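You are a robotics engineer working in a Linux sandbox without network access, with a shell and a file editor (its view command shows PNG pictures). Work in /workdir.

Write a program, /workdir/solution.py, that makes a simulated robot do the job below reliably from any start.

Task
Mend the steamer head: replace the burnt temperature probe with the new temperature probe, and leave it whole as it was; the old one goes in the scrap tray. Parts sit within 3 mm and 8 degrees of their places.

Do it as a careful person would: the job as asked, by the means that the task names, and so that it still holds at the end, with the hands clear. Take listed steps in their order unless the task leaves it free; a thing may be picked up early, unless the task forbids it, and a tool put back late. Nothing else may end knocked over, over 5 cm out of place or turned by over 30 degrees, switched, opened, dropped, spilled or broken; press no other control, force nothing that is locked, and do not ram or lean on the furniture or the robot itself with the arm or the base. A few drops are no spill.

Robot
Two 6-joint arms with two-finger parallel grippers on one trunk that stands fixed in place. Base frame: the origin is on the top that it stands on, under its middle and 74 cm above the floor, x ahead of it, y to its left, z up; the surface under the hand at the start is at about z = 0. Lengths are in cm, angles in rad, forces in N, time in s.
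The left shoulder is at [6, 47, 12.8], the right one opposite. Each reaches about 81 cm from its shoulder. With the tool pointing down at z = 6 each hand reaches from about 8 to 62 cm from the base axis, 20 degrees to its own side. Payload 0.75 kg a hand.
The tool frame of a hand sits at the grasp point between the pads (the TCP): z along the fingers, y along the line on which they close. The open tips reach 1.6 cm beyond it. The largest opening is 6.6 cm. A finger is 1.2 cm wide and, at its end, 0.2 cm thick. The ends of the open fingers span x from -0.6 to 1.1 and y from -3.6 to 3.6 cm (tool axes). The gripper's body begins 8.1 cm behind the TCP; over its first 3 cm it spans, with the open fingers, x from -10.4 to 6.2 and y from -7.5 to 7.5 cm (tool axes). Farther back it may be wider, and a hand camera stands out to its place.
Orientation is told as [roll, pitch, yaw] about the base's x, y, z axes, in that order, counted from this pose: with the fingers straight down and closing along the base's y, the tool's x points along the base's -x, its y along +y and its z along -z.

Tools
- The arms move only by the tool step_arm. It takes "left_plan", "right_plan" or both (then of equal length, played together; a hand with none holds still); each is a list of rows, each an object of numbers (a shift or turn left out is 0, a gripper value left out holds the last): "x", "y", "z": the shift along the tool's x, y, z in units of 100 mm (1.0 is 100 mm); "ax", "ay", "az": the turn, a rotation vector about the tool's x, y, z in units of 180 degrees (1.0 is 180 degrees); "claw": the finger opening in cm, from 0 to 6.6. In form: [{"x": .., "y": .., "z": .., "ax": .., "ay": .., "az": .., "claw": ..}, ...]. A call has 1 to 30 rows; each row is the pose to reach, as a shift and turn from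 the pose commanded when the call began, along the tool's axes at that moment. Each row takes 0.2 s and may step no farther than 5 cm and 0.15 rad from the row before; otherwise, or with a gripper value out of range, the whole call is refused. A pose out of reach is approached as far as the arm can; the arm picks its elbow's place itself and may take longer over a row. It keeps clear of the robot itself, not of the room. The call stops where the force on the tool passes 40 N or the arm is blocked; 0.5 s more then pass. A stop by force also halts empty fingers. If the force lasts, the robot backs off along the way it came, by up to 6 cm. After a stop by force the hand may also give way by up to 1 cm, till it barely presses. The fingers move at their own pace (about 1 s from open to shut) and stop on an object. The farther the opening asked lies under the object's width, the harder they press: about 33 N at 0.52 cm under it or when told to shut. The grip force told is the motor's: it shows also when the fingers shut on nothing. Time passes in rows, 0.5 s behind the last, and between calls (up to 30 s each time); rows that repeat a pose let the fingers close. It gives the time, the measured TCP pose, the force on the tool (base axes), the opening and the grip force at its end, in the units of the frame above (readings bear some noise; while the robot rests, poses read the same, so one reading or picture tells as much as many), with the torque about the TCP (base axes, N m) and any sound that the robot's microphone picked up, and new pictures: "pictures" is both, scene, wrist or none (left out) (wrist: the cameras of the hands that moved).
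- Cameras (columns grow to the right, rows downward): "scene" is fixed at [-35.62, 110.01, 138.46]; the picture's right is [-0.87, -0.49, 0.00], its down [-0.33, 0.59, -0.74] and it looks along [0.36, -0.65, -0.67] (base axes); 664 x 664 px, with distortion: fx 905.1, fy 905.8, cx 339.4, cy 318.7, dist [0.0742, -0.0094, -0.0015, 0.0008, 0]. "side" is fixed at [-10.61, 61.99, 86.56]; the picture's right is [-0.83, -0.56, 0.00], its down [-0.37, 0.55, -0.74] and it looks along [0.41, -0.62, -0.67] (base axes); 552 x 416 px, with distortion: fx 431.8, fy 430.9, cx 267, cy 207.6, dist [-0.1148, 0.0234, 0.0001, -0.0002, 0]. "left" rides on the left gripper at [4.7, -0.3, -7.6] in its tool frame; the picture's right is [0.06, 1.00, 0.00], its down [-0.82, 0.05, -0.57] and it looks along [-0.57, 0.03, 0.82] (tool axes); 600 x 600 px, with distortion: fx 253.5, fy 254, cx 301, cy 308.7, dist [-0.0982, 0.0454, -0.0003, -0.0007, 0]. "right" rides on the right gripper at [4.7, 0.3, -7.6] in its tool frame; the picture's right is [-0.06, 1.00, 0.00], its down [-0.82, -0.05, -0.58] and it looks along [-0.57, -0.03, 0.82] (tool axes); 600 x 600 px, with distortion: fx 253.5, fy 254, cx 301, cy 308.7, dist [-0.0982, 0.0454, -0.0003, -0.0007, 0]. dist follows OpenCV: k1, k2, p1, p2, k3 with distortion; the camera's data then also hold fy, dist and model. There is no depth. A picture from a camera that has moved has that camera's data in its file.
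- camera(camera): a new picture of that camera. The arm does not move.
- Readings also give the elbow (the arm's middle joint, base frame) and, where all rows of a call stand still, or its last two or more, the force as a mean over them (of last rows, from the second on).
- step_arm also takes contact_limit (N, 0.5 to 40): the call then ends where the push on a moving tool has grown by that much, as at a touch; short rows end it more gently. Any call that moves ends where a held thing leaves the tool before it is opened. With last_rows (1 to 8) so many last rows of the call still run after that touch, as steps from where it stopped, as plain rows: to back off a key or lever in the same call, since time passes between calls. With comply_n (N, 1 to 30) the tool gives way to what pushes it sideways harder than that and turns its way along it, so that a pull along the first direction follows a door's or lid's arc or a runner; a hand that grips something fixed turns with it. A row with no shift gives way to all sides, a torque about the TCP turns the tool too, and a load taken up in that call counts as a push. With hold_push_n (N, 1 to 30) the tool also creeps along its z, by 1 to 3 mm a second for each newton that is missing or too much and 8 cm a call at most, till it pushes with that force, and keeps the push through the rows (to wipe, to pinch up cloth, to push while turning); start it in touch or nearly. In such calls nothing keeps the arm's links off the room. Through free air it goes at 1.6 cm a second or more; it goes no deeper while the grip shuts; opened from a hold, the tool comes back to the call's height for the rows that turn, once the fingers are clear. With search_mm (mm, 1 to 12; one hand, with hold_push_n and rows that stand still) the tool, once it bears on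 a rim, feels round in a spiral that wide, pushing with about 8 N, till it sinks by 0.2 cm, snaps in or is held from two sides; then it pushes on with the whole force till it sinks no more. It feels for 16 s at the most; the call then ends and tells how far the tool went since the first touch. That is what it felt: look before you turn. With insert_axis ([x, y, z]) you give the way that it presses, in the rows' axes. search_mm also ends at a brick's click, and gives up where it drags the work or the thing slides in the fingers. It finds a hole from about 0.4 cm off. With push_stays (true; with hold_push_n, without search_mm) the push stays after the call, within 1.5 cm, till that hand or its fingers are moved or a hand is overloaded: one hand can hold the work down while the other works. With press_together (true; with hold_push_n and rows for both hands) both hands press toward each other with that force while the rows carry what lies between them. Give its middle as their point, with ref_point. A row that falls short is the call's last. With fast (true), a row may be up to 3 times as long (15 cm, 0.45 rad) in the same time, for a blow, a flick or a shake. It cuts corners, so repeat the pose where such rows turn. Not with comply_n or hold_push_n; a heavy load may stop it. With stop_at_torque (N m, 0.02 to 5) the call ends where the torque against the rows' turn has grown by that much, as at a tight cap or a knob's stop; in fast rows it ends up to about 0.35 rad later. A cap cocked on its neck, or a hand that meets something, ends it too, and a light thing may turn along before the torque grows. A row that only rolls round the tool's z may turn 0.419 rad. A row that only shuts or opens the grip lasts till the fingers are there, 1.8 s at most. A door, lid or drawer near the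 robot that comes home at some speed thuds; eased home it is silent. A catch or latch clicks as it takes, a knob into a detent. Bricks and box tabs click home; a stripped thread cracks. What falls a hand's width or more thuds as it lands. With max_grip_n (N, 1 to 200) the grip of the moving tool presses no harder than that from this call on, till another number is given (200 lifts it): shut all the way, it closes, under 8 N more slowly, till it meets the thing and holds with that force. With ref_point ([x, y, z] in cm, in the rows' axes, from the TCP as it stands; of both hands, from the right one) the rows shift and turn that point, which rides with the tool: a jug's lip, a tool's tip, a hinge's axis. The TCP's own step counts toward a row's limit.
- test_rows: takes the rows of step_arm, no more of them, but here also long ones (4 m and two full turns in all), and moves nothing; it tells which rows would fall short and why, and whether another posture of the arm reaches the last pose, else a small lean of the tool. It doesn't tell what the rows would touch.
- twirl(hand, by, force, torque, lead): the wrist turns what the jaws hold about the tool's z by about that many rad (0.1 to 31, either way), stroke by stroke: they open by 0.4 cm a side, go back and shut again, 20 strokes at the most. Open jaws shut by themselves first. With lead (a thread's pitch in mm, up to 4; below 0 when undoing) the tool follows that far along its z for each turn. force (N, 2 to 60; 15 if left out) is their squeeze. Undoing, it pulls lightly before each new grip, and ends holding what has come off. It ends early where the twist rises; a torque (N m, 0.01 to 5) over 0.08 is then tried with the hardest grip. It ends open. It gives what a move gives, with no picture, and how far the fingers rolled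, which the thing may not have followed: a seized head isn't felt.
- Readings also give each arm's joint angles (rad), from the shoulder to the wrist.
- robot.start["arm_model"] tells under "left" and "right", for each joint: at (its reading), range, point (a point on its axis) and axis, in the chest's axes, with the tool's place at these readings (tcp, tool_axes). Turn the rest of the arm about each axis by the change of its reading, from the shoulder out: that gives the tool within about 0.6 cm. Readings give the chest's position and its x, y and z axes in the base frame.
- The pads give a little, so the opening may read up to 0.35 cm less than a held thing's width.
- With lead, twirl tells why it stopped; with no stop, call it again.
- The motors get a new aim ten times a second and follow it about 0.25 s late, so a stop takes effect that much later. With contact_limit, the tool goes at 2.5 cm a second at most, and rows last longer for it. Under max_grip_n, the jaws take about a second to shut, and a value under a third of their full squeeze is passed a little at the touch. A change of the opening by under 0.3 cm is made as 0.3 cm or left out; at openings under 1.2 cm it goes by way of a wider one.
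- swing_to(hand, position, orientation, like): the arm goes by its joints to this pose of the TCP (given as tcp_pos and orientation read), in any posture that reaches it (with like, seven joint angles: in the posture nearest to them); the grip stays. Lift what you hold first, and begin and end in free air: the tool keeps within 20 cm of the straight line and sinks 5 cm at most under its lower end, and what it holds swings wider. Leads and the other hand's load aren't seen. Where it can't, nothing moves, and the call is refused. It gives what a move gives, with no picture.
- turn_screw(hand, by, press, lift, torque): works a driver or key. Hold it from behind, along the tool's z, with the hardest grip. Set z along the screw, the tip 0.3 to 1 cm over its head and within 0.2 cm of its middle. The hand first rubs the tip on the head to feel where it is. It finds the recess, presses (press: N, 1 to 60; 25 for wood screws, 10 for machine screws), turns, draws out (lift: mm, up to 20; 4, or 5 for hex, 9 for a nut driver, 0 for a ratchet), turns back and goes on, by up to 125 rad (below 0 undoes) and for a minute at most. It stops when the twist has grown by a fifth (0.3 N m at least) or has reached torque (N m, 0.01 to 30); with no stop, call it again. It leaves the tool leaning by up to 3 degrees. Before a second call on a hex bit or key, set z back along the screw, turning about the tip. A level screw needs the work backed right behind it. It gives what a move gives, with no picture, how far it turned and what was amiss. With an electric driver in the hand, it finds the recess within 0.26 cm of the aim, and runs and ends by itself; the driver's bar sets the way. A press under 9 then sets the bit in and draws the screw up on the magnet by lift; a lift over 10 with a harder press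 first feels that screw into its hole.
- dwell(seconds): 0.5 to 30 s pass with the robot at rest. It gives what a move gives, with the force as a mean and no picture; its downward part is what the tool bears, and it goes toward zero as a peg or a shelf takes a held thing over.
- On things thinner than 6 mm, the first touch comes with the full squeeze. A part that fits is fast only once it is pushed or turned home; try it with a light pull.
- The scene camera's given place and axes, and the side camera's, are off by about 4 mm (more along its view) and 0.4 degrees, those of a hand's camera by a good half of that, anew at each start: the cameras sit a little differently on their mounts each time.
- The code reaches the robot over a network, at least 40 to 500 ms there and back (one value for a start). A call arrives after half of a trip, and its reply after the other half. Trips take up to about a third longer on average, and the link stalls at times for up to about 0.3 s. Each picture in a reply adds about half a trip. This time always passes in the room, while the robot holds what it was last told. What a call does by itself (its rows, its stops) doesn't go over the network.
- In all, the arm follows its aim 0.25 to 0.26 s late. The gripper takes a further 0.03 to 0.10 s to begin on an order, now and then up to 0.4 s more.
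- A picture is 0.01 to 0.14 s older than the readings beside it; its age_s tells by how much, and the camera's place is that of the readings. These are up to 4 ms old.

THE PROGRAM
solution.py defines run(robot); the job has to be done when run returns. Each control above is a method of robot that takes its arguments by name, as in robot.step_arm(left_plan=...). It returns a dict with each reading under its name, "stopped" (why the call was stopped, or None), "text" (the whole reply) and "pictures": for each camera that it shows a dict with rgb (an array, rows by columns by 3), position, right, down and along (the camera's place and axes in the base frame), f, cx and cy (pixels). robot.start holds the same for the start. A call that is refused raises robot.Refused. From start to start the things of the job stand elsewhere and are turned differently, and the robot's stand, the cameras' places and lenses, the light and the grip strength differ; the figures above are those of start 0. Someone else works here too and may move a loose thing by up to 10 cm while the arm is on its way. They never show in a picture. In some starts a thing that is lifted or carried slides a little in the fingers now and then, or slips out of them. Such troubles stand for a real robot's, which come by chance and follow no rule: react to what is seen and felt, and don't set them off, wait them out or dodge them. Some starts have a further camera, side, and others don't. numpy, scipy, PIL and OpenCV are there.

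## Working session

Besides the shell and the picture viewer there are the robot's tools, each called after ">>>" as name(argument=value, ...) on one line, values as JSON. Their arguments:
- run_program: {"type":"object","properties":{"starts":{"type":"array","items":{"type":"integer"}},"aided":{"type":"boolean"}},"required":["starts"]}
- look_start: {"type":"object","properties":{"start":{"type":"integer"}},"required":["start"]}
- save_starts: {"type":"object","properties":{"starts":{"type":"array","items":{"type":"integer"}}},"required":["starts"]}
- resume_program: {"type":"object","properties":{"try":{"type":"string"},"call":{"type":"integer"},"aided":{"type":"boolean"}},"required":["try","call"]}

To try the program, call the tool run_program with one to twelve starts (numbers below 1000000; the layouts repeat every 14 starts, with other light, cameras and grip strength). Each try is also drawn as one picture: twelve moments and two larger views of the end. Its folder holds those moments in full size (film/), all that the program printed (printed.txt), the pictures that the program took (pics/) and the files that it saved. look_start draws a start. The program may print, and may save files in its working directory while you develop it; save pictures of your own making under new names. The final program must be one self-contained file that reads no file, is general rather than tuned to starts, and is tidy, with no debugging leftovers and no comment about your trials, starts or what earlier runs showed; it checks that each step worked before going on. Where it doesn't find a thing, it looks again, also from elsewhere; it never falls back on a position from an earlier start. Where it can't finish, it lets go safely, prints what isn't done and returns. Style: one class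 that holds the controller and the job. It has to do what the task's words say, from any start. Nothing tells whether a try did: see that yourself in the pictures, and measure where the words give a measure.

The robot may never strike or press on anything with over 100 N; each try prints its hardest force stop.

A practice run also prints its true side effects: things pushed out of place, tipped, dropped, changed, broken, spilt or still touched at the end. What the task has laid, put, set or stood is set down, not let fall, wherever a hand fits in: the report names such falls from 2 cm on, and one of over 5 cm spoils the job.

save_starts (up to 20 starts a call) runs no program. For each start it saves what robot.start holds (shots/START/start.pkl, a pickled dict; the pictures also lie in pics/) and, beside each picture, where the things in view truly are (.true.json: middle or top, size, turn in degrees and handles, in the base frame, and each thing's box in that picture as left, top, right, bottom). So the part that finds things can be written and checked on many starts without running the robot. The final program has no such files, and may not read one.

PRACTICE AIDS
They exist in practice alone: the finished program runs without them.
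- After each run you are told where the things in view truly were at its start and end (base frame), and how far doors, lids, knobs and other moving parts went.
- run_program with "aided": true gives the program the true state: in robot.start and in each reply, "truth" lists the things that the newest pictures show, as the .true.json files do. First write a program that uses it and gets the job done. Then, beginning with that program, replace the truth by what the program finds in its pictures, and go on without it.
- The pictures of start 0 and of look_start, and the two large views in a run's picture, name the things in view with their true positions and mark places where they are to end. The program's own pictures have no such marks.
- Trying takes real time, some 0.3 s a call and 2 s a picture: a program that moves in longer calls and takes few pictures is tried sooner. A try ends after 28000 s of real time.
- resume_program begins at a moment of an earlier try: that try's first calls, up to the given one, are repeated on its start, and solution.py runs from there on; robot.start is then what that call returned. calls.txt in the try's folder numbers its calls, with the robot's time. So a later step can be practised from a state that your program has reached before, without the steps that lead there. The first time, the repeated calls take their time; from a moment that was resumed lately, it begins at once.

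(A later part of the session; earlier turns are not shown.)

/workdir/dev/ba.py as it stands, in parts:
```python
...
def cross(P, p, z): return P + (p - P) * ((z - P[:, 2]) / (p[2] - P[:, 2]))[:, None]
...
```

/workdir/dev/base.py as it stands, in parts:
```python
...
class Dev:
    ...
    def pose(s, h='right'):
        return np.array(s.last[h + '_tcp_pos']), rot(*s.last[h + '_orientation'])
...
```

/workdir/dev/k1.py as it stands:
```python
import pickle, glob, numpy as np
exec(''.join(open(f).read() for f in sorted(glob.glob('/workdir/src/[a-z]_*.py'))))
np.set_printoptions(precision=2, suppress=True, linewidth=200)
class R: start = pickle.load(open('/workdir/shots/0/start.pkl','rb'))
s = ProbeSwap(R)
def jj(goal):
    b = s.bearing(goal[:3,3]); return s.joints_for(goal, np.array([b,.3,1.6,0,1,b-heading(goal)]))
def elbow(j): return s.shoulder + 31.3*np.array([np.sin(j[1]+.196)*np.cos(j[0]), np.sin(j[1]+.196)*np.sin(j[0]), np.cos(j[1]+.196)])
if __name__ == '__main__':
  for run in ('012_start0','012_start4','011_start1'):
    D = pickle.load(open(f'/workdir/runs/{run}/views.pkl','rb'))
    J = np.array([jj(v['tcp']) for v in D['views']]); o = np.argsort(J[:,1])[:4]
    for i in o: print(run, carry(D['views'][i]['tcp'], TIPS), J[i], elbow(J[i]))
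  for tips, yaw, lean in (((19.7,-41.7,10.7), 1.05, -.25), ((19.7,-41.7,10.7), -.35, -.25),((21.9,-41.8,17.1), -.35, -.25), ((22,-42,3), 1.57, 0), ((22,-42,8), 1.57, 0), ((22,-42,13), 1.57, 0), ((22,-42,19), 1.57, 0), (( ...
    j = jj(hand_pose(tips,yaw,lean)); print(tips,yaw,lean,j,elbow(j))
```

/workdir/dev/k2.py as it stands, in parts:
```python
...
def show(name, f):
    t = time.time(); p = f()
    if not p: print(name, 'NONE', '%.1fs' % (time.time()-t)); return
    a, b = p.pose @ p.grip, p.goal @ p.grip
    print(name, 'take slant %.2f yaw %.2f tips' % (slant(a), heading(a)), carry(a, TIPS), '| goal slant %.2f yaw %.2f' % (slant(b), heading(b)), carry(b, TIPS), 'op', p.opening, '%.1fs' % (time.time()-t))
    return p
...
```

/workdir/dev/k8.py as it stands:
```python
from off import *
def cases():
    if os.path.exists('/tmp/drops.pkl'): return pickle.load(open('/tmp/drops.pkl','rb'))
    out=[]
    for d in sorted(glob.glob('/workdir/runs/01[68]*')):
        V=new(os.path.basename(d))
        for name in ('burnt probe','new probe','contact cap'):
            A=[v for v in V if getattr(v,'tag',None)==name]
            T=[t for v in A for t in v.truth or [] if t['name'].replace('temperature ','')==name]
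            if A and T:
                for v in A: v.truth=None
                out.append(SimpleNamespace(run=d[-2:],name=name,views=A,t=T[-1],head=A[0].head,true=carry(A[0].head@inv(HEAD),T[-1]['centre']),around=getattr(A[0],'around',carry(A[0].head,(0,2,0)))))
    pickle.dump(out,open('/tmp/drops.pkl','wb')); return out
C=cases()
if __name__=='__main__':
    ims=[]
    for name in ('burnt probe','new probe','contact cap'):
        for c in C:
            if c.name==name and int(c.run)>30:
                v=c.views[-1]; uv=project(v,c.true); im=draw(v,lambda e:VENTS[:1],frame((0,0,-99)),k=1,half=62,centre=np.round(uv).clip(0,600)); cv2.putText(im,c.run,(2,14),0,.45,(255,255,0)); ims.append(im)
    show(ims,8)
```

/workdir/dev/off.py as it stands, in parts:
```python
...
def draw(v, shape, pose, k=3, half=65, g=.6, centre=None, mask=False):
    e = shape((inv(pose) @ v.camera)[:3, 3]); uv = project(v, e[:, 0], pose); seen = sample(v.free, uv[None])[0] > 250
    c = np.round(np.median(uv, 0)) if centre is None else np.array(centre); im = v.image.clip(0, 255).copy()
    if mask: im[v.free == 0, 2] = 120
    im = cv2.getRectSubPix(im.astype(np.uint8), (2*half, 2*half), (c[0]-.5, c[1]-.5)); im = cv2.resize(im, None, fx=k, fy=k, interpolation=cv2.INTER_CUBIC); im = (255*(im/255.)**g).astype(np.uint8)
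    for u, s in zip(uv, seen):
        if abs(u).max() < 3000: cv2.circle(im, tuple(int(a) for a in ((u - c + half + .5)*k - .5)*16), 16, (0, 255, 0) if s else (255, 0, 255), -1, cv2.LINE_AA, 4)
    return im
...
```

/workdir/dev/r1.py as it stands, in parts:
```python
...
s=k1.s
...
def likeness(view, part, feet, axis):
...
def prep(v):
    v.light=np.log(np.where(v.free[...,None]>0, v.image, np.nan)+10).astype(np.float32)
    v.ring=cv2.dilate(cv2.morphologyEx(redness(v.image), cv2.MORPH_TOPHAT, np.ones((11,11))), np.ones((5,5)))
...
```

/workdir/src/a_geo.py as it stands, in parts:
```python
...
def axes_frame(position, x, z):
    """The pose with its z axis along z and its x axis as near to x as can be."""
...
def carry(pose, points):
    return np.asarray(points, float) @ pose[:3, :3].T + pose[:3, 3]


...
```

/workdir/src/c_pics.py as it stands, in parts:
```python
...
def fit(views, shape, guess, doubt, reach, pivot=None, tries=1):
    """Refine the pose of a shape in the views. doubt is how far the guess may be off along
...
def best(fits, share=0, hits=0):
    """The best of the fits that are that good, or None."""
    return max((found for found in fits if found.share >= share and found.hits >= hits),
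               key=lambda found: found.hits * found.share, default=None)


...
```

```bash
cd /workdir/dev; cat > r3.py <<'EOF'
from r1 import *
ims=[]
for run,name in (('39','burnt probe'),('40','burnt probe'),('41','burnt probe'),('45','burnt probe'),('39','contact cap'),('44','contact cap')):
    c=[c for c in C if c.run==run and c.name==name][0]; part=s.old if name[0]=='b' else s.cap; t=np.radians(c.t['tilt']); mid=part.middle[2]
    G=[axes_frame(c.true-mid*a, np.cross(Z+.3*Y,a), a) for a in [np.array([np.sin(t)*np.cos(b),np.sin(t)*np.sin(b),np.cos(t)]) for b in np.arange(0,6.28,.3 if t else 9)]]
    for v in c.views:
        f=best(fit([v],part.edges,g,(.4,.4,.4,.1,.1,.3 if part is s.cap else .001),12,tries=6) for g in G); prep(v)
        print(run,name,'%.2f %3.0f'%(f.share,f.hits),carry(f.pose,part.middle)-c.true,f.pose[:3,2],'like %.2f'%likeness(v,part,f.pose[None,:3,3],f.pose[:3,2])[0]); ims.append(draw(v,part.edges,f.pose,k=1.6,half=52))
show(ims,6)
EOF
python3 r3.py
```

```text
39 burnt probe 0.64  42 [ 0.16 -0.11  0.29] [ 0.35 -0.94  0.04] like 0.27
39 burnt probe 0.65  41 [ 0.21 -0.2   0.22] [ 0.37 -0.93  0.  ] like 0.29
39 burnt probe 0.63  39 [ 0.29 -0.23  0.34] [ 0.35 -0.93  0.06] like 0.28
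40 burnt probe 0.64  41 [ 0.13  0.12 -0.01] [-0.53  0.85  0.02] like 0.36
40 burnt probe 0.70  46 [0.11 0.03 0.03] [-0.54  0.84  0.01] like 0.35
40 burnt probe 0.70  46 [ 0.13  0.01 -0.07] [-0.54  0.84  0.01] like 0.34
41 burnt probe 0.47  21 [-0.21  0.21 -0.05] [ 0.02 -0.03  1.  ] like 0.00
41 burnt probe 0.49  22 [-0.13  0.14  0.11] [ 0.09 -0.06  0.99] like -0.04
41 burnt probe 0.53  25 [-0.27  0.1   0.18] [ 0.2  -0.07  0.98] like -0.08
45 burnt probe 0.69  32 [ 0.06  0.16 -0.03] [-0.    0.01  1.  ] like 0.17
45 burnt probe 0.86  36 [-0.01  0.06  0.02] [-0.09 -0.03  1.  ] like 0.16
45 burnt probe 0.90  38 [0.08 0.02 0.12] [-0.02 -0.07  1.  ] like 0.29
39 contact cap 0.71  73 [ 0.11 -0.06 -0.81] [-0.04 -0.98 -0.17] like 0.05
39 contact cap 0.76  75 [ 0.05 -0.01 -0.53] [-0.06 -0.99 -0.13] like 0.08
39 contact cap 0.51  65 [-0.27 -0.39  1.57] [-0.05 -0.99  0.12] like 0.27
44 contact cap 0.77  83 [ 0.1  -0.07 -0.8 ] [ 0.08 -0.98 -0.17] like -0.07
44 contact cap 0.80  80 [-0.   -0.01 -0.44] [ 0.07 -0.99 -0.14] like 0.02
44 contact cap 0.79  78 [-0.01  0.03 -0.54] [ 0.07 -0.99 -0.15] like 0.15
```

View /tmp/m.png

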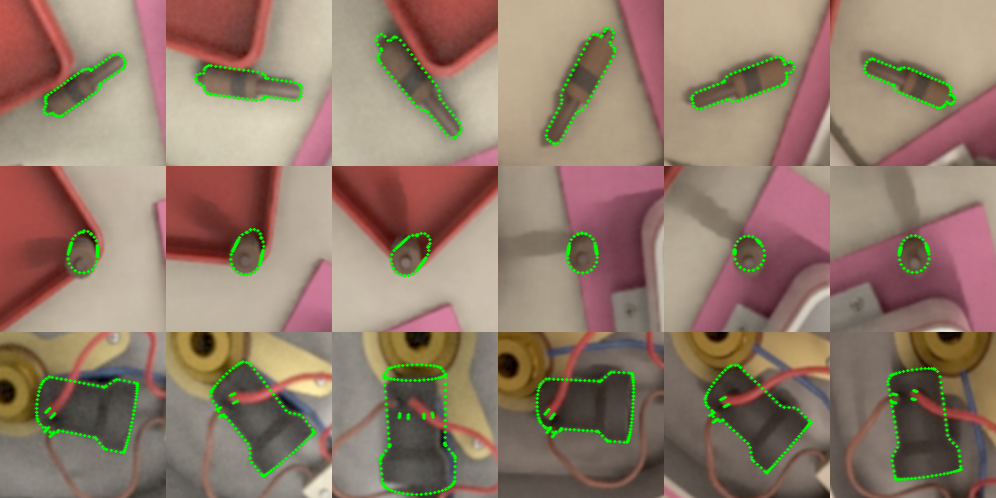

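```bash
cd /workdir && ls && cat mk.sh && wc -l src/* && cat src/a_geo.py src/b_shapes.py
```

```text
__pycache__
dev
mk.sh
mont.py
pics
pr.sh
runs
shots
show_truth.py
solution.py
src
start0
sum.sh
tr.sh
#!/bin/bash
cd /workdir; if [ -z "$1" ]; then cat src/[a-z]_*.py > solution.py; else cat src/[a-z]_*.py dev/tail.py dev/$1.py > solution.py; fi; python3 -m py_compile solution.py
   88 src/a_geo.py
  243 src/b_shapes.py
  226 src/c_pics.py
  220 src/d_arm.py
  127 src/e_job.py
  284 src/f_steps.py
 1188 total
"""Mend the steamer head: cover off, contact cap off, burnt probe into the scrap tray,
new probe in, cap on, cover on. The right hand does it all, guided by its camera.

Lengths are in cm and angles in rad. Poses are 4x4 matrices. Things are found by laying
the edges of their known shapes over the pictures.
"""
from contextlib import suppress
from dataclasses import dataclass
from itertools import chain, product
from types import SimpleNamespace

import cv2
import numpy as np
from scipy.optimize import least_squares

X, Y, Z = np.eye(3)
inv, norm = np.linalg.inv, np.linalg.norm
TIPS = np.array([.3, 0, 1.4])  # between the finger tips, in the tool frame
NEAR_ERROR = .015               # the share by which a thing in the fingers looks too far off


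# ---------------------------------------------------------------- poses

def frame(position=(0, 0, 0), turn=(0, 0, 0)):
    pose = np.eye(4)
    pose[:3, :3] = cv2.Rodrigues(np.array(turn, float))[0]
    pose[:3, 3] = position
    return pose


def axes_frame(position, x, z):
    """The pose with its z axis along z and its x axis as near to x as can be."""
    z = unit(z)
    y = unit(np.cross(z, x))
    pose = frame(position)
    pose[:3, :3] = np.column_stack([np.cross(y, z), y, z])
    return pose


def unit(vectors):
    return vectors / np.maximum(norm(vectors, axis=-1, keepdims=True), 1e-9)


def carry(pose, points):
    return np.asarray(points, float) @ pose[:3, :3].T + pose[:3, 3]


def gap(goal, pose):
    """The shift and the turn, in base axes, that take pose to goal."""
    turn = goal[:3, :3] @ pose[:3, :3].T
    sine = (turn - turn.T)[[2, 0, 1], [1, 2, 0]] / 2
    angle = np.arctan2(norm(sine), (np.trace(turn) - 1) / 2)
    return np.r_[goal[:3, 3] - pose[:3, 3], unit(sine) * angle]


def nudged(pose, change):
    moved = frame(turn=change[3:]) @ pose
    moved[:3, 3] = pose[:3, 3] + change[:3]
    return moved


def raised(pose, by):
    return frame(by * Z) @ pose


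def hand_pose(tips, yaw=np.pi / 2, lean=0.):
    """The TCP pose that has the finger tips there, pointing down. A positive lean brings
    the camera over the tips, a negative one lowers it beside them."""
    return frame(tips, yaw * Z) @ frame(turn=(np.pi + lean) * Y) @ frame(-TIPS)


def heading(pose):
    return np.arctan2(-pose[0, 1], pose[1, 1])


def tilt(pose):
    return np.arccos(np.clip(pose[2, 2], -1, 1))


def slant(tcp):
    return np.pi - tilt(tcp)


def effort(tcp):
    """How far the hand is from pointing straight down, with its camera looking along y."""
    return slant(tcp) ** 2 + .3 * np.arccos(np.sin(heading(tcp)))


# ---------------------------------------------------------------- shapes
# An edge mark is four vectors: its point, its tangent, the outward direction, and the
# colour weights whose sum falls on the way out (all zero: any change of colour).

LIGHT, RED, BRASS, WHITE, ANY = np.array(
    [(.33, .33, .33), (1, -1, 0), (.3, .7, -1), (0, .4, .6), (0, 0, 0)])


def marks(points, tangents, outward, colour):
    return np.stack(np.broadcast_arrays(points, tangents, outward, colour), 1).astype(float)


def placed(edge, pose):
    return marks(carry(pose, edge[:, 0]), edge[:, 1] @ pose[:3, :3].T, edge[:, 2] @ pose[:3, :3].T,
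                 edge[:, 3])


def outline(circles, z, colour, spacing=.3):
    """Marks round the convex hull of circles (x, y, r), listed counter-clockwise."""
    circles = np.array(circles, float)
    steps = np.roll(circles, -1, 0) - circles
    lengths = np.maximum(np.hypot(*steps.T[:2]), 1e-9)
    normals = np.arctan2(steps[:, 1], steps[:, 0]) - np.arccos(-steps[:, 2] / lengths)
    found = []
    for i, circle in enumerate(circles):
        span = (normals[i] - normals[i - 1]) % (2 * np.pi) or 2 * np.pi
        found += [(*circle, normals[i - 1] + span * t) for t in spread(span * circle[2] / spacing)]
        found += [(*circle + t * steps[i], normals[i]) for t in spread(lengths[i] / spacing)]
    x, y, r, angle = np.transpose(found)
    outward = np.c_[np.cos(angle), np.sin(angle), 0 * angle]
    points = np.c_[x, y, z + 0 * x] + r[:, None] * outward
    return marks(points, np.cross(Z, outward), outward, colour)


def spread(count):
    count = round(count)
    return (np.arange(count) + .5) / max(count, 1)


def box(x0, x1, y0, y1, r=0.):
    return [(x1 - r, y0 + r, r), (x1 - r, y1 - r, r), (x0 + r, y1 - r, r), (x0 + r, y0 + r, r)]


def dee(half_width, back, corner, nose, nose_radius):
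    side, y = half_width - corner, back + corner
    return [(side, y, corner), (0, nose - nose_radius, nose_radius), (-side, y, corner)]


def beyond(border, points):
    """How far the points lie outside a level, convex outline."""
    return (points @ border[:, 2].T - (border[:, 0] * border[:, 2]).sum(1)).max(1)


def sight(edge, eye, z):
    """Where the lines of sight to the marks pass the height z."""
    points = edge[:, 0]
    return points + (eye - points) * ((z - points[:, 2]) / (eye[2] - points[:, 2]))[:, None]


def far_side(edge, eye):
    return edge[((eye - edge[:, 0]) * edge[:, 2]).sum(1) < 0]


def near_side(edge, eye):
    return edge[((eye - edge[:, 0]) * edge[:, 2]).sum(1) > 0]


# The head's frame is on the table under the probe's bore, with y towards the nose.
# The cover's frame is the head's when the cover is home.
FLOOR_Z, PROBE_SEAT_Z, CAP_SEAT_Z, BORE_Z = 1.3, 1.45, 2.6, 3.37
COVER_FOOT_Z, RIM_Z, TOP_Z, HANDLE_Z = 4.5, 4.91, 7.32, 8.66
MAT = outline(box(-8.4, 8.4, -12.39, 13.36), .3, RED, .6)
RIM_IN = outline(dee(5.98, -8.8, 1.6, 9.4, 5.22), RIM_Z, -LIGHT, .6)
RIM_OUT = outline(dee(6.31, -9.13, 1.92, 9.72, 5.54), RIM_Z, WHITE, .6)
PLATE_PARTS = [outline([(0, 0, 2.275)], 1.47, BRASS)] + [
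    outline([(0, 0, 1.22), (x, y, .69)], 1.47, BRASS)
    for x, y in ((-2.96, -4.35), (1.19, -3.96), (-2.37, 4.16))]
PLATE = np.concatenate([
    part[np.all([beyond(other, part[:, 0]) > .15 for other in PLATE_PARTS if other is not part], 0)]
    for part in PLATE_PARTS])
TERMINAL = outline(box(-1.28, 1.28, 7, 8.52), 2.94, LIGHT)
COVER_TOP = outline(dee(6.67, -9.49, 2.3, 10.09, 5.92), TOP_Z, ANY, .6)
HANDLE, HANDLE_FOOT = (outline(box(-.78, .78, -2.7, 2.78, .2), z, RED, .15)
                       for z in (HANDLE_Z, TOP_Z))
VENTS = np.concatenate([outline(box(-2.18, 2.18, y - .108, y + .108), TOP_Z, -LIGHT, .4)
                        for y in -7.614 + .593 * np.arange(6)])

TRAY_Z, TRAY_FLOOR_Z = 2.2, .4
TRAY_RIM, TRAY_FOOT = (outline(box(-5.5, 5.5, -4.25, 4.25, 1.), z, RED - LIGHT, .5) for z in (TRAY_Z, 0))
TRAY_INSIDE = outline([(0, 0, 1.5)], TRAY_FLOOR_Z, ANY)[:, 0]

# Turned parts: (radius, height) from the foot up.
CAP = np.array([(0, 0), (1.48, 0), (1.48, .87), (1.08, 1.35), (1.08, 3.82), (.94, 3.99), (0, 3.99)])
STUB = np.array([(0, 0), (.25, 0), (.25, 1.72), (.14, 1.88), (0, 1.88)])
WIRE = np.array([(0, 1.9), (.14, 1.9), (.14, 2.6), (0, 2.6)])
STUBS = [frame((x, 0, 2.99), -np.pi / 2 * X) for x in (-.39, .39)]
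PROBE = np.array([(0, 0), (.22, 0), (.37, .18), (.37, 1.6), (.49, 1.65), (.58, 1.87), (.58, 4.13),
                  (.49, 4.24), (.2, 4.25), (.2, 4.61), (.1, 4.69), (0, 4.69)])
CAP_TOP = outline([(0, 0, 1.08)], 3.82, ANY, .15)
RING_Z, RING_WIDTH = 3.65, .29

# How the hand may lean from the axis of a part, and spin about it, to grip it.
CAP_LEANS, CAP_SPINS = [0, .25, -.25, .5, -.5, .7, -.7], [0, .3, -.3, .6, -.6]
FISHING_LEANS = np.outer([np.pi / 2, 1.25, 1.9, .95], [1, -1]).ravel()
PROBE_SPINS = np.arange(24) * np.pi / 12

# The finger on the +y side, measured from half the opening: lines of its outline.
FINGER = np.array([
    [(.5, -.01, 1.406), (.072, -.004, 1.42), (0, -1, 0)],
    [(.891, .209, 1.47), (1.319, 1.099, -.628), (0, 0, 1)],
    [(-.204, .035, 1.064), (-1.334, .351, -2), (0, -1, 0)]])


def hand_points(opening):
    """Corners of the fingers and of the gripper's body, in the tool frame."""
    tip = np.array([(-.1, 0, 1.4), (.7, 0, 1.4), (-.1, .25, 1.4), (.7, .25, 1.4)])
    root = np.array([(-1.7, .4, -3), (1.8, .4, -3), (-1.7, 2, -3), (1.8, 2, -3)])
    finger = np.concatenate(np.linspace(tip, root, 9)) + opening / 2 * Y
    body = [(x, y, -7.4) for x in np.linspace(-10.4, 6.2, 9) for y in np.linspace(-7.5, 7.5, 9)]
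    return np.concatenate([finger, finger * [1, -1, 1], body])


def lying(way):
    """The poses of a probe that lies over the origin with its top that way, either side up."""
    return [axes_frame(.58 * Z - 2.6 * way, side * np.cross(way, Z), way) for side in (1, -1)]


def within(profile, points):
    radius = np.interp(points[..., 2], profile[1:-1, 1], profile[1:-1, 0], 0, 0)
    return norm(points[..., :2], axis=-1) < radius - .03


def cover_height(points):
    """The height of the parked cover under points in its frame."""
    return np.select([beyond(HANDLE, points) < .4, beyond(COVER_TOP, points) < .3],
                     [HANDLE_Z - COVER_FOOT_Z, TOP_Z - COVER_FOOT_Z], 0)


def head_height(points):
    """The height of the open head, or of the table, under points in the head's frame."""
    x, y = points[:, :2].T
    radius = np.hypot(x, y)
    return np.select([beyond(RIM_OUT, points) > .3, beyond(RIM_IN, points) > -.1, radius < 1,
                      radius < 1.6, (x > 2.2) & (y < -2.6), (abs(x) < 1.4) & (y > 6.9)],
                     [.3 * (beyond(MAT, points) < 0), RIM_Z, BORE_Z, CAP_SEAT_Z, 4, 3], FLOOR_Z)


def mat_edges(eye, z):
    clear = beyond(COVER_TOP, sight(MAT, eye, z)) > .3
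    x, y = MAT[:, 0, :2].T
    bare = ~((y < -12) & (x > -2.5)) & ~((y > 13) & (abs(x) < 2.5))
    return MAT[clear & bare & (beyond(COVER_TOP, sight(MAT, eye, 3)) > .3)]


def cover_edges(eye):
    vents = VENTS[beyond(HANDLE, sight(VENTS, eye, HANDLE_Z)) > .2]
    return np.concatenate([far_side(COVER_TOP, eye), far_side(HANDLE, eye),
                           near_side(HANDLE_FOOT, eye), vents])


def closed_head_edges(eye):
    return np.concatenate([mat_edges(eye, TOP_Z), cover_edges(eye)])


def open_head_edges(eye):
    inner = np.concatenate([PLATE, far_side(TERMINAL, eye)])
    seen = beyond(RIM_IN, sight(inner, eye, RIM_Z)) < -.2
    for z, radius in ((2.6, 1.7), (3.4, 1.7), (5, 1.3), (6.6, 1.3)):
        seen &= norm(sight(inner, eye, z)[:, :2], axis=1) > radius
    return np.concatenate([mat_edges(eye, RIM_Z), RIM_IN, far_side(RIM_OUT, eye), inner[seen]])


def tray_edges(eye):
    return np.concatenate([far_side(TRAY_RIM, eye), near_side(TRAY_FOOT, eye)])


def finger_edges(opening):
    return np.concatenate([
        marks((a + np.outer(spread(count), b - a) + opening / 2 * Y) * side, (b - a) * side,
              out * side, -LIGHT)
        for (a, b, out), count in zip(FINGER, (6, 12, 14)) for side in (X + Y + Z, X - Y + Z)])


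def silhouette(profile, eye, colour):
    """Marks on the outer contour of a turned part, as seen from eye."""
    radius, z = profile.T
    distance, bearing = np.hypot(*eye[:2]), np.arctan2(eye[1], eye[0])
    steps = np.diff(profile, axis=0)
    faces = unit(steps[:, ::-1] * [1, -1])
    found = []
    for start, step, (sideways, upward) in zip(profile, steps, faces):
        cosine = (start[0] * sideways - (eye[2] - start[1]) * upward) / (distance * sideways + 1e-9)
        for angle in bearing + np.arccos(cosine) * np.array([1, -1]) if abs(cosine) < 1 else ():
            out = np.array([np.cos(angle), np.sin(angle), 0])
            found += [((start[0] + t * step[0]) * out + (start[1] + t * step[1]) * Z,
                       step[0] * out + step[1] * Z, sideways * out + upward * Z, colour)
                      for t in spread(norm(step) / .2)]
    found = [np.reshape(found, (-1, 4, 3))]
    for i in range(1, len(profile) - 1):
        ring = outline([(0, 0, radius[i])], z[i], colour, .18)
        below, above = (face[0] * ring[:, 2] + face[1] * Z for face in faces[i - 1:i + 1])
        facing = [((eye - ring[:, 0]) * side).sum(1) for side in (below, above)]
        ring[:, 2] = below + above
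        found.append(ring[facing[0] * facing[1] < 0])
    found = np.concatenate(found)
    return found[clear_of(profile, found[:, 0], eye)]


def clear_of(profile, points, eye, behind=5):
    """Which lines of sight to the points, and that far behind them, miss the turned part."""
    line = points[:, None] + unit(eye - points)[:, None] * np.arange(-behind, 5, .2)[:, None]
    return ~within(profile, line).any(1)


def cap_edges(eye):
    stubs, wires = [], []
    for pose in STUBS:
        local = carry(inv(pose), eye)
        stubs.append(placed(silhouette(STUB, local, -LIGHT), pose))
        wire = silhouette(WIRE, local, RED)
        wires.append(placed(wire[wire[:, 1, 2] != 0], pose))
    found = np.concatenate([silhouette(CAP, eye, -LIGHT)] + stubs)
    for profile, pose in [(CAP, np.eye(4))] + [(STUB, pose) for pose in STUBS]:
        found = found[clear_of(profile, carry(inv(pose), found[:, 0]), carry(inv(pose), eye))]
    wires = np.concatenate(wires)
    top = near_side(CAP_TOP, eye) if eye[2] > 4.5 else CAP_TOP[:0]
    return np.concatenate([found, top, wires[clear_of(CAP, wires[:, 0], eye, behind=0)]])


def burnt_probe_edges(eye):
    return silhouette(PROBE, eye, -LIGHT)


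def new_probe_edges(eye):
    found = [silhouette(PROBE, eye, ANY)]
    for way in (-1, 1):
        ring = outline([(0, 0, .6)], RING_Z + way * RING_WIDTH / 2, RED, .12)
        ring = ring[(unit(eye - ring[:, 0]) * ring[:, 2]).sum(1) > .15]
        ring[:, 2] = way * Z
        found.append(ring)
    return np.concatenate(found)
```

```bash
cd /workdir && cat src/c_pics.py src/d_arm.py
```

```text
# ---------------------------------------------------------------- pictures

def project(view, points, pose=np.eye(4)):
    """Pixels of points given in the frame pose."""
    local = carry(inv(view.camera) @ pose, points)
    x, y = np.moveaxis(local[..., :2] / np.maximum(local[..., 2:], 1e-3), -1, 0)
    k1, k2, p1, p2, k3 = view.distortion
    r = x * x + y * y
    gain = 1 + r * (k1 + r * (k2 + r * k3))
    bent = np.stack([x * gain + 2 * p1 * x * y + p2 * (r + 2 * x * x),
                     y * gain + 2 * p2 * x * y + p1 * (r + 2 * y * y)], -1)
    return bent * view.lens.diagonal()[:2] + view.lens[:2, 2]


def on_level(view, pixels, z):
    """The points at the height z that the pixels show."""
    flat = cv2.undistortPoints(np.reshape(pixels, (-1, 1, 2)).astype(float), view.lens,
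                               view.distortion)[:, 0]
    rays = np.c_[flat, np.ones(len(flat))] @ view.camera[:3, :3].T
    eye = view.camera[:3, 3]
    return eye + rays * ((z - eye[2]) / np.minimum(rays[:, 2], -1e-3))[:, None]


def sample(image, pixels):
    pixels = np.clip(pixels, -9999, 9999).astype(np.float32)
    return cv2.remap(image, pixels[..., 0], pixels[..., 1], cv2.INTER_LINEAR)


def find_edges(view, edge, pose, reach):
    """Search across each visible mark for its edge: gives the marks' points, their normals
    in the picture, the pixels found, and whether an edge was there at all."""
    pixels = project(view, edge[:, 0], pose)
    seen = sample(view.free, pixels[None])[0] > 250
    edge, pixels = edge[seen], pixels[seen]
    if not len(edge):
        return edge[:, 0], pixels, pixels, seen[seen]
    along = unit(project(view, edge[:, 0] + .01 * edge[:, 1], pose) - pixels)
    normals = along[:, ::-1] * [1, -1]
    outward = project(view, edge[:, 0] + .01 * edge[:, 2], pose) - pixels
    normals *= np.sign((outward * normals).sum(1))[:, None]
    steps = np.arange(-reach - 1.5, reach + 1.6, .5)
    line = pixels[:, None] + steps[:, None] * normals[:, None]
    colours = np.mean([sample(view.image, line + side * along[:, None]) for side in (-1.5, 0, 1.5)], 0)
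    change, steps = colours[:, :-4] - colours[:, 4:], steps[2:-2]
    fall = np.where(edge[:, 3].any(1)[:, None], (change * edge[:, None, 3]).sum(2),
                    norm(change, axis=2) / 1.7)
    peaks = (fall[:, 1:-1] >= fall[:, :-2]) & (fall[:, 1:-1] > fall[:, 2:]) & (fall[:, 1:-1] > 3)
    peak = np.argmax(peaks * fall[:, 1:-1] * np.exp(-(steps[1:-1] / reach) ** 2), 1)
    index = np.arange(len(edge))
    a, b, c = (fall[index, peak + k] for k in range(3))
    offsets = steps[peak + 1] + .25 * np.clip((a - c) / np.minimum(a - 2 * b + c, -1e-6), -1, 1)
    return edge[:, 0], normals, pixels + offsets[:, None] * normals, peaks[index, peak]


def fit(views, shape, guess, doubt, reach, pivot=None, tries=1):
    """Refine the pose of a shape in the views. doubt is how far the guess may be off along
    and about the axes of pivot (the guess itself if none), reach how many pixels to search.
    Also gives how many of the visible marks then lie on an edge, and their share."""
    pivot = guess if pivot is None else pivot
    local, doubt = inv(pivot) @ guess, np.repeat(doubt, 6 // len(doubt))

    def posed(change):
        return pivot @ frame(change[:3], change[3:]) @ local

    def misses(change, found):
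        pose = posed(change)
        return np.concatenate([((project(view, points, pose) - pixels) * normals).sum(1)
                               for view, (points, normals, pixels, _) in zip(views, found)])

    def refine(change):
        for width in np.geomspace(reach, 2.5, 5):
            pose = posed(change)
            found = [find_edges(view, (shape or view.shape)((inv(pose) @ view.camera)[:3, 3]),
                                pose, width) for view in views]
            real, miss = np.concatenate([item[3] for item in found]), misses(change, found)
            slope = np.column_stack([misses(change + step, found) - miss
                                     for step in np.eye(6) * 1e-4]) * 1e4
            for _ in range(3):
                weighted = slope.T * real / (1 + (miss / (width / 5)) ** 2)
                change = change - np.linalg.solve(weighted @ slope + np.diag(doubt ** -2),
                                                  weighted @ miss + change / doubt ** 2)
                miss = misses(change, found)
        hits = np.sum(real * np.exp(-miss ** 2))
        return SimpleNamespace(change=change, pose=posed(change), hits=hits,
                               share=hits / max(len(real), 1))

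    starts = np.random.default_rng(0).normal(size=(tries, 6)) * doubt * .7
    starts[0] = 0
    found = best(map(refine, starts))
    if tries > 1 and found.share > .3:
        hops = np.diag(doubt)[:3]
        found = best([found, *map(refine, found.change + np.r_[hops, -hops])])
    return found


def best(fits, share=0, hits=0):
    """The best of the fits that are that good, or None."""
    return max((found for found in fits if found.share >= share and found.hits >= hits),
               key=lambda found: found.hits * found.share, default=None)


def make_view(picture, opening):
    """A picture with its lens, and a mask of what the fingers leave free."""
    rgb = np.asarray(picture['rgb'])
    rows, columns = np.indices(rgb.shape[:2])
    down, across = rows - picture['cy'], columns - picture['cx']
    free = np.hypot(down, across) < 350
    free[:8] = free[-8:] = free[:, :8] = free[:, -8:] = False
    slot = 12 * opening - 3 + np.maximum(down + 24, 0) * (.03 + .06 * opening)
    free &= (abs(across - 5 - .06 * down) < slot) | (down < -68 + .2 * (abs(across) - 12 * opening))
    return SimpleNamespace(
        image=cv2.GaussianBlur(rgb.astype(np.float32), (0, 0), .7),
        free=free.astype(np.uint8) * 255, opening=opening,
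        lens=np.array([[picture['f'], 0, picture['cx']], [0, picture['fy'], picture['cy']], Z]),
        distortion=np.array(picture['dist'], float),
        camera=axes_frame(picture['position'], picture['right'], np.array(picture['along'])))


def patches(view, mask, z):
    """The patches of a mask as rectangles at the height z: the pose of each on the table,
    with y along its longer side, its length and its width."""
    mask = (mask & (view.free > 0)).astype(np.uint8)
    for contour in cv2.findContours(mask, cv2.RETR_EXTERNAL, cv2.CHAIN_APPROX_NONE)[0]:
        if len(contour) > 5:
            points = on_level(view, contour, z)[:, :2].astype(np.float32)
            (x, y), sides, angle = cv2.minAreaRect(points)
            yaw = np.radians(angle - 90 * (sides[0] > sides[1]))
            if x < 52 and norm((x, y) - view.camera[:2, 3]) < 32:
                yield frame((x, y, 0), yaw * Z), max(sides), min(sides)


def reddish(view, low, high):
    """Where green is between these shares of red; pink is left out."""
    red, green, blue = np.moveaxis(view.image, 2, 0)
    return ((green > low * red) & (green < high * red) & (red - green > 18)
            & (blue < green + .1 * red))


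def cover_guesses(view, heights=(-COVER_FOOT_Z, -1.5, 1.5)):
    """Poses of the cover at each orange patch that is as large as its handle."""
    for height in heights:
        for pose, length, width in patches(view, reddish(view, .3, .66), height + HANDLE_Z - .4):
            if 4 < length < 8.5 and 1 < width < 3.5:
                yield raised(pose, height)
                yield raised(pose, height) @ frame(turn=np.pi * Z)


def tray_guesses(view):
    """Poses of the tray at each solid patch of deep red that may be it or a part of it."""
    mask = reddish(view, 0, .42)
    for pose, length, width in patches(view, mask, TRAY_Z / 2):
        middle = sample(mask.astype(np.float32), project(view, TRAY_INSIDE, pose)[None]).mean()
        if 6 < length < 17 and 3.5 < width < 13 and middle > .5:
            yield pose
            yield pose @ frame(turn=np.pi / 2 * Z)


def redness(colours):
    return (colours[..., 0] - colours[..., 1:].max(-1)) / (colours[..., 0] + 15)


def looks_new(view, pose):
    """Whether a probe at that pose has a pale body and a red ring."""
    facing = .59 * unit(carry(inv(pose), view.camera[:3, 3]) * [1, 1, 0])
    pixels = project(view, np.outer([RING_Z, 2, 2.35, 2.7], Z) + facing, pose)
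    colours = sample(view.image, pixels[None])[0]
    red = redness(colours)
    return red[1:].max() < min(red[0] - .13, .25) and colours[1:, 1].min() > 1.15 * colours[0, 1]


def new_probe_guesses(view):
    """Poses of the probe, standing or lying, at each red streak as large as its ring."""
    mask = cv2.morphologyEx(redness(view.image), cv2.MORPH_TOPHAT, np.ones((11, 11))) > .13
    for pose, length, width in patches(view, mask, RING_Z):
        if .6 < length < 2 and width < 1.1:
            yield frame(pose[:3, 3] + .4 * unit((pose[:3, 3] - view.camera[:3, 3]) * [1, 1, 0]))
    for z in (.7, FLOOR_Z + .7):
        for pose, length, width in patches(view, mask, z + .3):
            if .7 < length < 2 and width < .9:
                for side in (1, -1):
                    yield pose @ frame(z * Z, side * np.pi / 2 * Y) @ frame(-RING_Z * Z)


def dark_guesses(views, profile, middles, axes, count=12):
    """Of the given middles and axes of a dark, turned part, the poses that the views bear
    out best: dark all over, and lighter all round."""
    length = profile[-1, 1]
    heights = length * np.linspace(.1, .9, 5)
    radii = np.interp(heights, profile[1:-1, 1], profile[1:-1, 0])[:, None]
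    spines = middles[:, None] + (heights - length / 2)[:, None] * axes[:, None]
    score = 0
    for view in views:
        light = np.log(np.where(view.free > 0, view.image.mean(2), 50) + 10)
        ray = unit(middles - view.camera[:3, 3])
        side = unit(np.cross(axes, ray))[:, None]
        ahead = np.cross(ray, side[:, 0]) * .35
        bulge = ahead / .35 * abs((axes * ray).sum(1))[:, None]
        ends = np.stack([middles + way * (axes * length / 2 + ahead + bulge * radii[end])
                         for way, end in ((1, -1), (-1, 0))], 1)
        inside = np.concatenate([spines + k * radii * side for k in (-.65, 0, .65)], 1)
        around = np.concatenate([spines + k * (radii + .3) * side for k in (-1, 1)] + [ends], 1)
        inside, around = (sample(light, project(view, points)) for points in (inside, around))
        level = inside.mean(1) + inside.std(1)
        score = score + np.clip(around - level[:, None], -.3, .5).mean(1) - .3 * level
    for _ in range(count):
        top = np.argmax(score)
        yield axes_frame(middles[top] - axes[top] * length / 2, X + .01 * Y, axes[top])
        score[(norm(middles - middles[top], axis=1) < 1) & (axes @ axes[top] > .85)] = -np.inf


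@dataclass(eq=False)
class Part:
    name: str
    edges: object               # gives its edge marks as seen from a point
    guesses: object             # gives poses at which it may show in a view
    middle: np.ndarray
    share: float                # the least part of its edges that must show
    slack: float                # how far one view may correct its place
    width: float = 0            # the opening of the fingers on it
    grip: float = 0             # the height of their tips on it
    aloft: float = 0            # the height at which it is carried
    profile: np.ndarray = None
    pose: np.ndarray = None     # where it last was
    rest: np.ndarray = None     # where it can be set down after a mishap
    seated: bool = False
    tried: tuple = ()           # the poses at which it has been looked for
# ---------------------------------------------------------------- the robot and its job

class Mishap(Exception):
    """Something went amiss; the step is begun again, with a new look."""


class ProbeSwap:
    JOINTS = [0, 1, 3, 4, 5, 6]
    STIFFNESS = np.array([30, 30, 35, 10, 10, 5]) * 1e3  # N cm per rad

    def __init__(self, robot):
        self.robot = robot
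        self.model = robot.start['arm_model']['right']
        self.chest = frame(robot.start['chest position'])
        self.chest[:3, :3] = np.transpose(robot.start['chest axes'])
        self.heard = ''
        self.take_reading(robot.start)
        self.aim = self.joints                  # the joint angles last commanded
        self.bias = np.zeros(6)                 # true minus read joint angles
        self.sag = np.radians([-.1, -.3, -.1, .3, -.1, -.1])    # aim minus reading at rest ...
        self.play = np.radians([.18, .5, .4, .22, .35, .17])    # ... give or take the friction
        self.way = np.zeros(6)                  # the way each joint last turned
        self.mount = inv(self.tcp) @ make_view(robot.start['pictures']['right'], 0).camera
        self.shoulder = carry(self.chest, self.model['point'][1])
        self.album = []                         # the latest views
        self.head, self.head_edges = None, closed_head_edges
        self.cover = Part('head cover', cover_edges, cover_guesses, 8 * Z, .55, .4, 1.52, 7.65, 3.4)
        self.cap = Part('contact cap', cap_edges, None, 2 * Z, .4, .12, 2.02, 2.3, 7.1, CAP)
        self.old = Part('burnt probe', burnt_probe_edges, None, 2.4 * Z, .35, .12, 1.06, 2.7, 6.2, PROBE)
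        self.new = Part('new probe', new_probe_edges, new_probe_guesses, 2.4 * Z, .5, .12, 1.06, 2.9, 6.6,
                        PROBE)
        self.tray = Part('scrap tray', tray_edges, tray_guesses, Z, .5, .4)
        self.held = self.hold = None            # the part in the hand, and its pose there

    # ---- the arm

    def kinematics(self, joints):
        """The TCP pose at these joint angles, the Jacobian, and where the elbow is."""
        model, pose, points, axes = self.model, self.chest, [], []
        for index, angle in zip(self.JOINTS, joints):
            point, axis = np.array(model['point'][index]), unit(np.array(model['axis'][index]))
            points.append(carry(pose, point))
            axes.append(pose[:3, :3] @ axis)
            pose = pose @ frame(point, axis * (angle - model['at'][index])) @ frame(-point)
        tool_axes = np.array(model['tool_axes'])
        pose = pose @ axes_frame(model['tcp'], tool_axes[0], tool_axes[2])
        return pose, np.c_[np.cross(axes, pose[:3, 3] - points), axes].T, points[2]

    def joints_for(self, goal, joints):
        for _ in range(12):
            pose, jacobian, _ = self.kinematics(joints)
            step = np.linalg.solve(jacobian, gap(goal, pose))
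            joints = joints + step / max(1, norm(step) / .5)
            if norm(step) < 1e-4:
                break
        return joints

    @property
    def tcp(self):
        return self.kinematics(self.joints + self.bias)[0]

    def take_reading(self, reply):
        roll, pitch, yaw = reply['right_orientation']
        pose = (frame(reply['right_tcp_pos'], yaw * Z) @ frame(turn=pitch * Y)
                @ frame(turn=roll * X) @ frame(turn=np.pi * Y))
        self.joints = self.joints_for(pose, np.array(reply['right_joint angles'])[self.JOINTS])
        self.opening = reply['right_opening']
        self.heard += str(reply.get('heard') or '')
        self.reply = reply

    def send(self, aims, claw=None, **options):
        """Play rows of joint aims; false if the call was stopped."""
        for first in range(0, len(aims), 30):
            aim, origin, rows = self.aim, inv(self.kinematics(self.aim)[0]), []
            for self.aim in aims[first:first + 30]:
                change = gap(origin @ self.kinematics(self.aim)[0], np.eye(4))
                values = np.r_[change[:3] / 10, change[3:] / np.pi].tolist()
                rows.append(dict(zip(('x', 'y', 'z', 'ax', 'ay', 'az'), values)))
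                if claw is not None:
                    rows[-1]['claw'] = claw
            try:
                self.take_reading(self.robot.step_arm(right_plan=rows, **options))
            except self.robot.Refused as refusal:
                self.aim = aim
                raise Mishap(f'a move was refused ({refusal})') from None
            if self.reply['stopped']:
                self.aim = self.joints
            if self.held and self.opening < self.held.width - .4 or 'left' in str(self.reply['stopped']):
                raise Mishap('a part slipped out of the fingers')
            if self.reply['stopped']:
                return False
        return True

    def move(self, goal, step=3., claw=None, free=True):
        """Go straight to a true pose, taking up the play of each joint as it turns back."""
        start, joints = self.tcp, self.joints + self.bias
        change = gap(goal, start)
        count = int(max(norm(change[:3]) / step, norm(change[3:]) / .1)) + 1
        aims, reached, run = [self.aim], joints, np.zeros(6)
        for part in np.r_[np.arange(1, count) / count, 1 - .3 / count, 1]:
            joints = self.joints_for(nudged(start, part * change), joints)
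            turning = abs(joints - reached) > .0006
            way = np.where(turning, np.sign(joints - reached), self.way)
            run = run * (way == self.way) + turning * abs(joints - reached)
            self.way, reached = way, np.where(turning, joints, reached)
            aims.append(np.where(turning, joints - self.bias + self.sag + self.play * way, aims[-1]))
        done = self.send(aims[1:] + aims[-1:], claw)
        if free:
            if not done:
                raise Mishap('the hand met something on its way')
            short = (run > 0) * np.clip(reached - self.bias - self.joints, -.008, .008)
            self.sag = self.sag + .5 * short
            self.play = np.clip(self.play + .12 * short * self.way, .001, .015)
        return done

    def settle(self, goal, step=3., tolerance=.15, point=TIPS):
        """Move, then correct till the point (in the tool frame) is where goal has it."""
        for _ in range(5):
            self.move(goal, step)
            if (norm(carry(goal, point) - carry(self.tcp, point)) < tolerance
                    and norm(gap(goal, self.tcp)[3:]) < .02):
                break

    def travel(self, goal, height=11.5, claw=None):
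        """Go across with the finger tips at least that high, unless goal is close by."""
        start = self.tcp
        if norm(carry(goal, TIPS)[:2] - carry(start, TIPS)[:2]) > 2.5:
            for pose in (start, goal):
                lacking = height - carry(pose, TIPS)[2]
                if lacking > .3:
                    self.move(raised(pose, lacking))
        self.move(goal, claw=claw)

    def reaches(self, goal):
        """Whether the arm takes this pose with its elbow and its wrist well bent, and with
        the elbow clear of the wall beside the table."""
        bearing = self.bearing(goal[:3, 3])
        roll = (bearing - heading(goal) + np.pi) % (2 * np.pi) - np.pi
        joints = self.joints_for(goal, np.array([bearing, .3, 1.6, 0, 1, roll]))
        low, high = np.transpose(self.model['range'])[:, self.JOINTS]
        pose, _, elbow = self.kinematics(joints)
        return (norm(gap(goal, pose)) < .01 and joints[2] > .8 and joints[4] > .3
                and np.all(elbow[:2] > self.shoulder[:2] - (15, 5.5))
                and np.all((joints > low + .15) & (joints < high - .15)))

    def bearing(self, point):
        return np.arctan2(*(point - self.shoulder)[1::-1])

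    def lower(self, goal, past):
        """Feel straight down towards goal and at most that far past it, till something bears
        the hand. Gives how far over goal that was."""
        height = self.tcp[2, 3] - goal[2, 3]
        while height > -past:
            height -= .6 if height > 1.2 else .3
            if not self.move(raised(goal, height), free=False):
                break
            if self.tcp[2, 3] - goal[2, 3] > height + .4:
                break
        return self.tcp[2, 3] - goal[2, 3]

    def press(self, goal, limit):
        """Push straight down over goal, ever harder, till something snaps or the force that
        is read nears the limit; then ease off. True if it snapped."""
        force = 7
        while 'snap' not in self.heard and force < 1.6 * limit:
            force += 5
            joints = self.joints_for(raised(goal, self.tcp[2, 3] - goal[2, 3]), self.joints + self.bias)
            torques = -force * self.kinematics(joints)[1][2]
            aim = joints - self.bias + self.sag + torques / self.STIFFNESS
            if not self.send([aim] * 3) or norm(self.reply['right_wrist_force']) > limit:
                break
        self.relax()
        return 'snap' in self.heard

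    def relax(self):
        aim = self.joints + self.sag
        self.send([(self.aim + aim) / 2, aim])

    def fingers(self, opening, force=200):
        return self.send([self.aim] * 3, opening, max_grip_n=force)

    # ---- the camera

    def snapshot(self):
        self.send([self.aim], pictures='wrist')
        view = make_view(self.reply['pictures']['right'], self.opening)
        view.tcp = self.tcp
        view.camera = view.tcp @ self.mount
        return view

    def look(self):
        """A new view. Where it shows the head, that corrects the joint readings."""
        view = self.snapshot()
        if self.head_edges and norm(carry(view.tcp, TIPS)[:2] - self.head[:2, 3]) < 11:
            found = fit([view], self.head_edges, self.head, (.25, .015), 9, view.camera, 12)
            found = fit([view], self.head_edges, found.pose, (.25, .015), 3, view.camera)
            if found.share > .55 and found.hits > 70:
                self.correct(view, found.pose)
        self.album = self.album[-11:] + [view]
        return view

    def correct(self, view, head_seen):
        view.tcp = self.head @ inv(head_seen) @ view.tcp
        view.camera = view.tcp @ self.mount
        self.bias = self.joints_for(view.tcp, self.joints + self.bias) - self.joints

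    def calibrate_camera(self):
        """Find where the camera truly sits on the hand, from the outline of the fingers."""
        views = []
        for opening in (1.5, 4, 6.6):
            self.fingers(opening)
            view = self.snapshot()
            view.free[:], view.camera = 255, self.mount
            view.shape = lambda eye, opening=self.opening: finger_edges(opening)
            views.append(view)
        found = fit(views, None, np.eye(4), (.2, .2, .5, .004, .004, .004), 14, self.mount, 8)
        if found.share < .5:
            raise Mishap('the fingers do not show clearly')
        self.mount = inv(found.pose) @ self.mount
```

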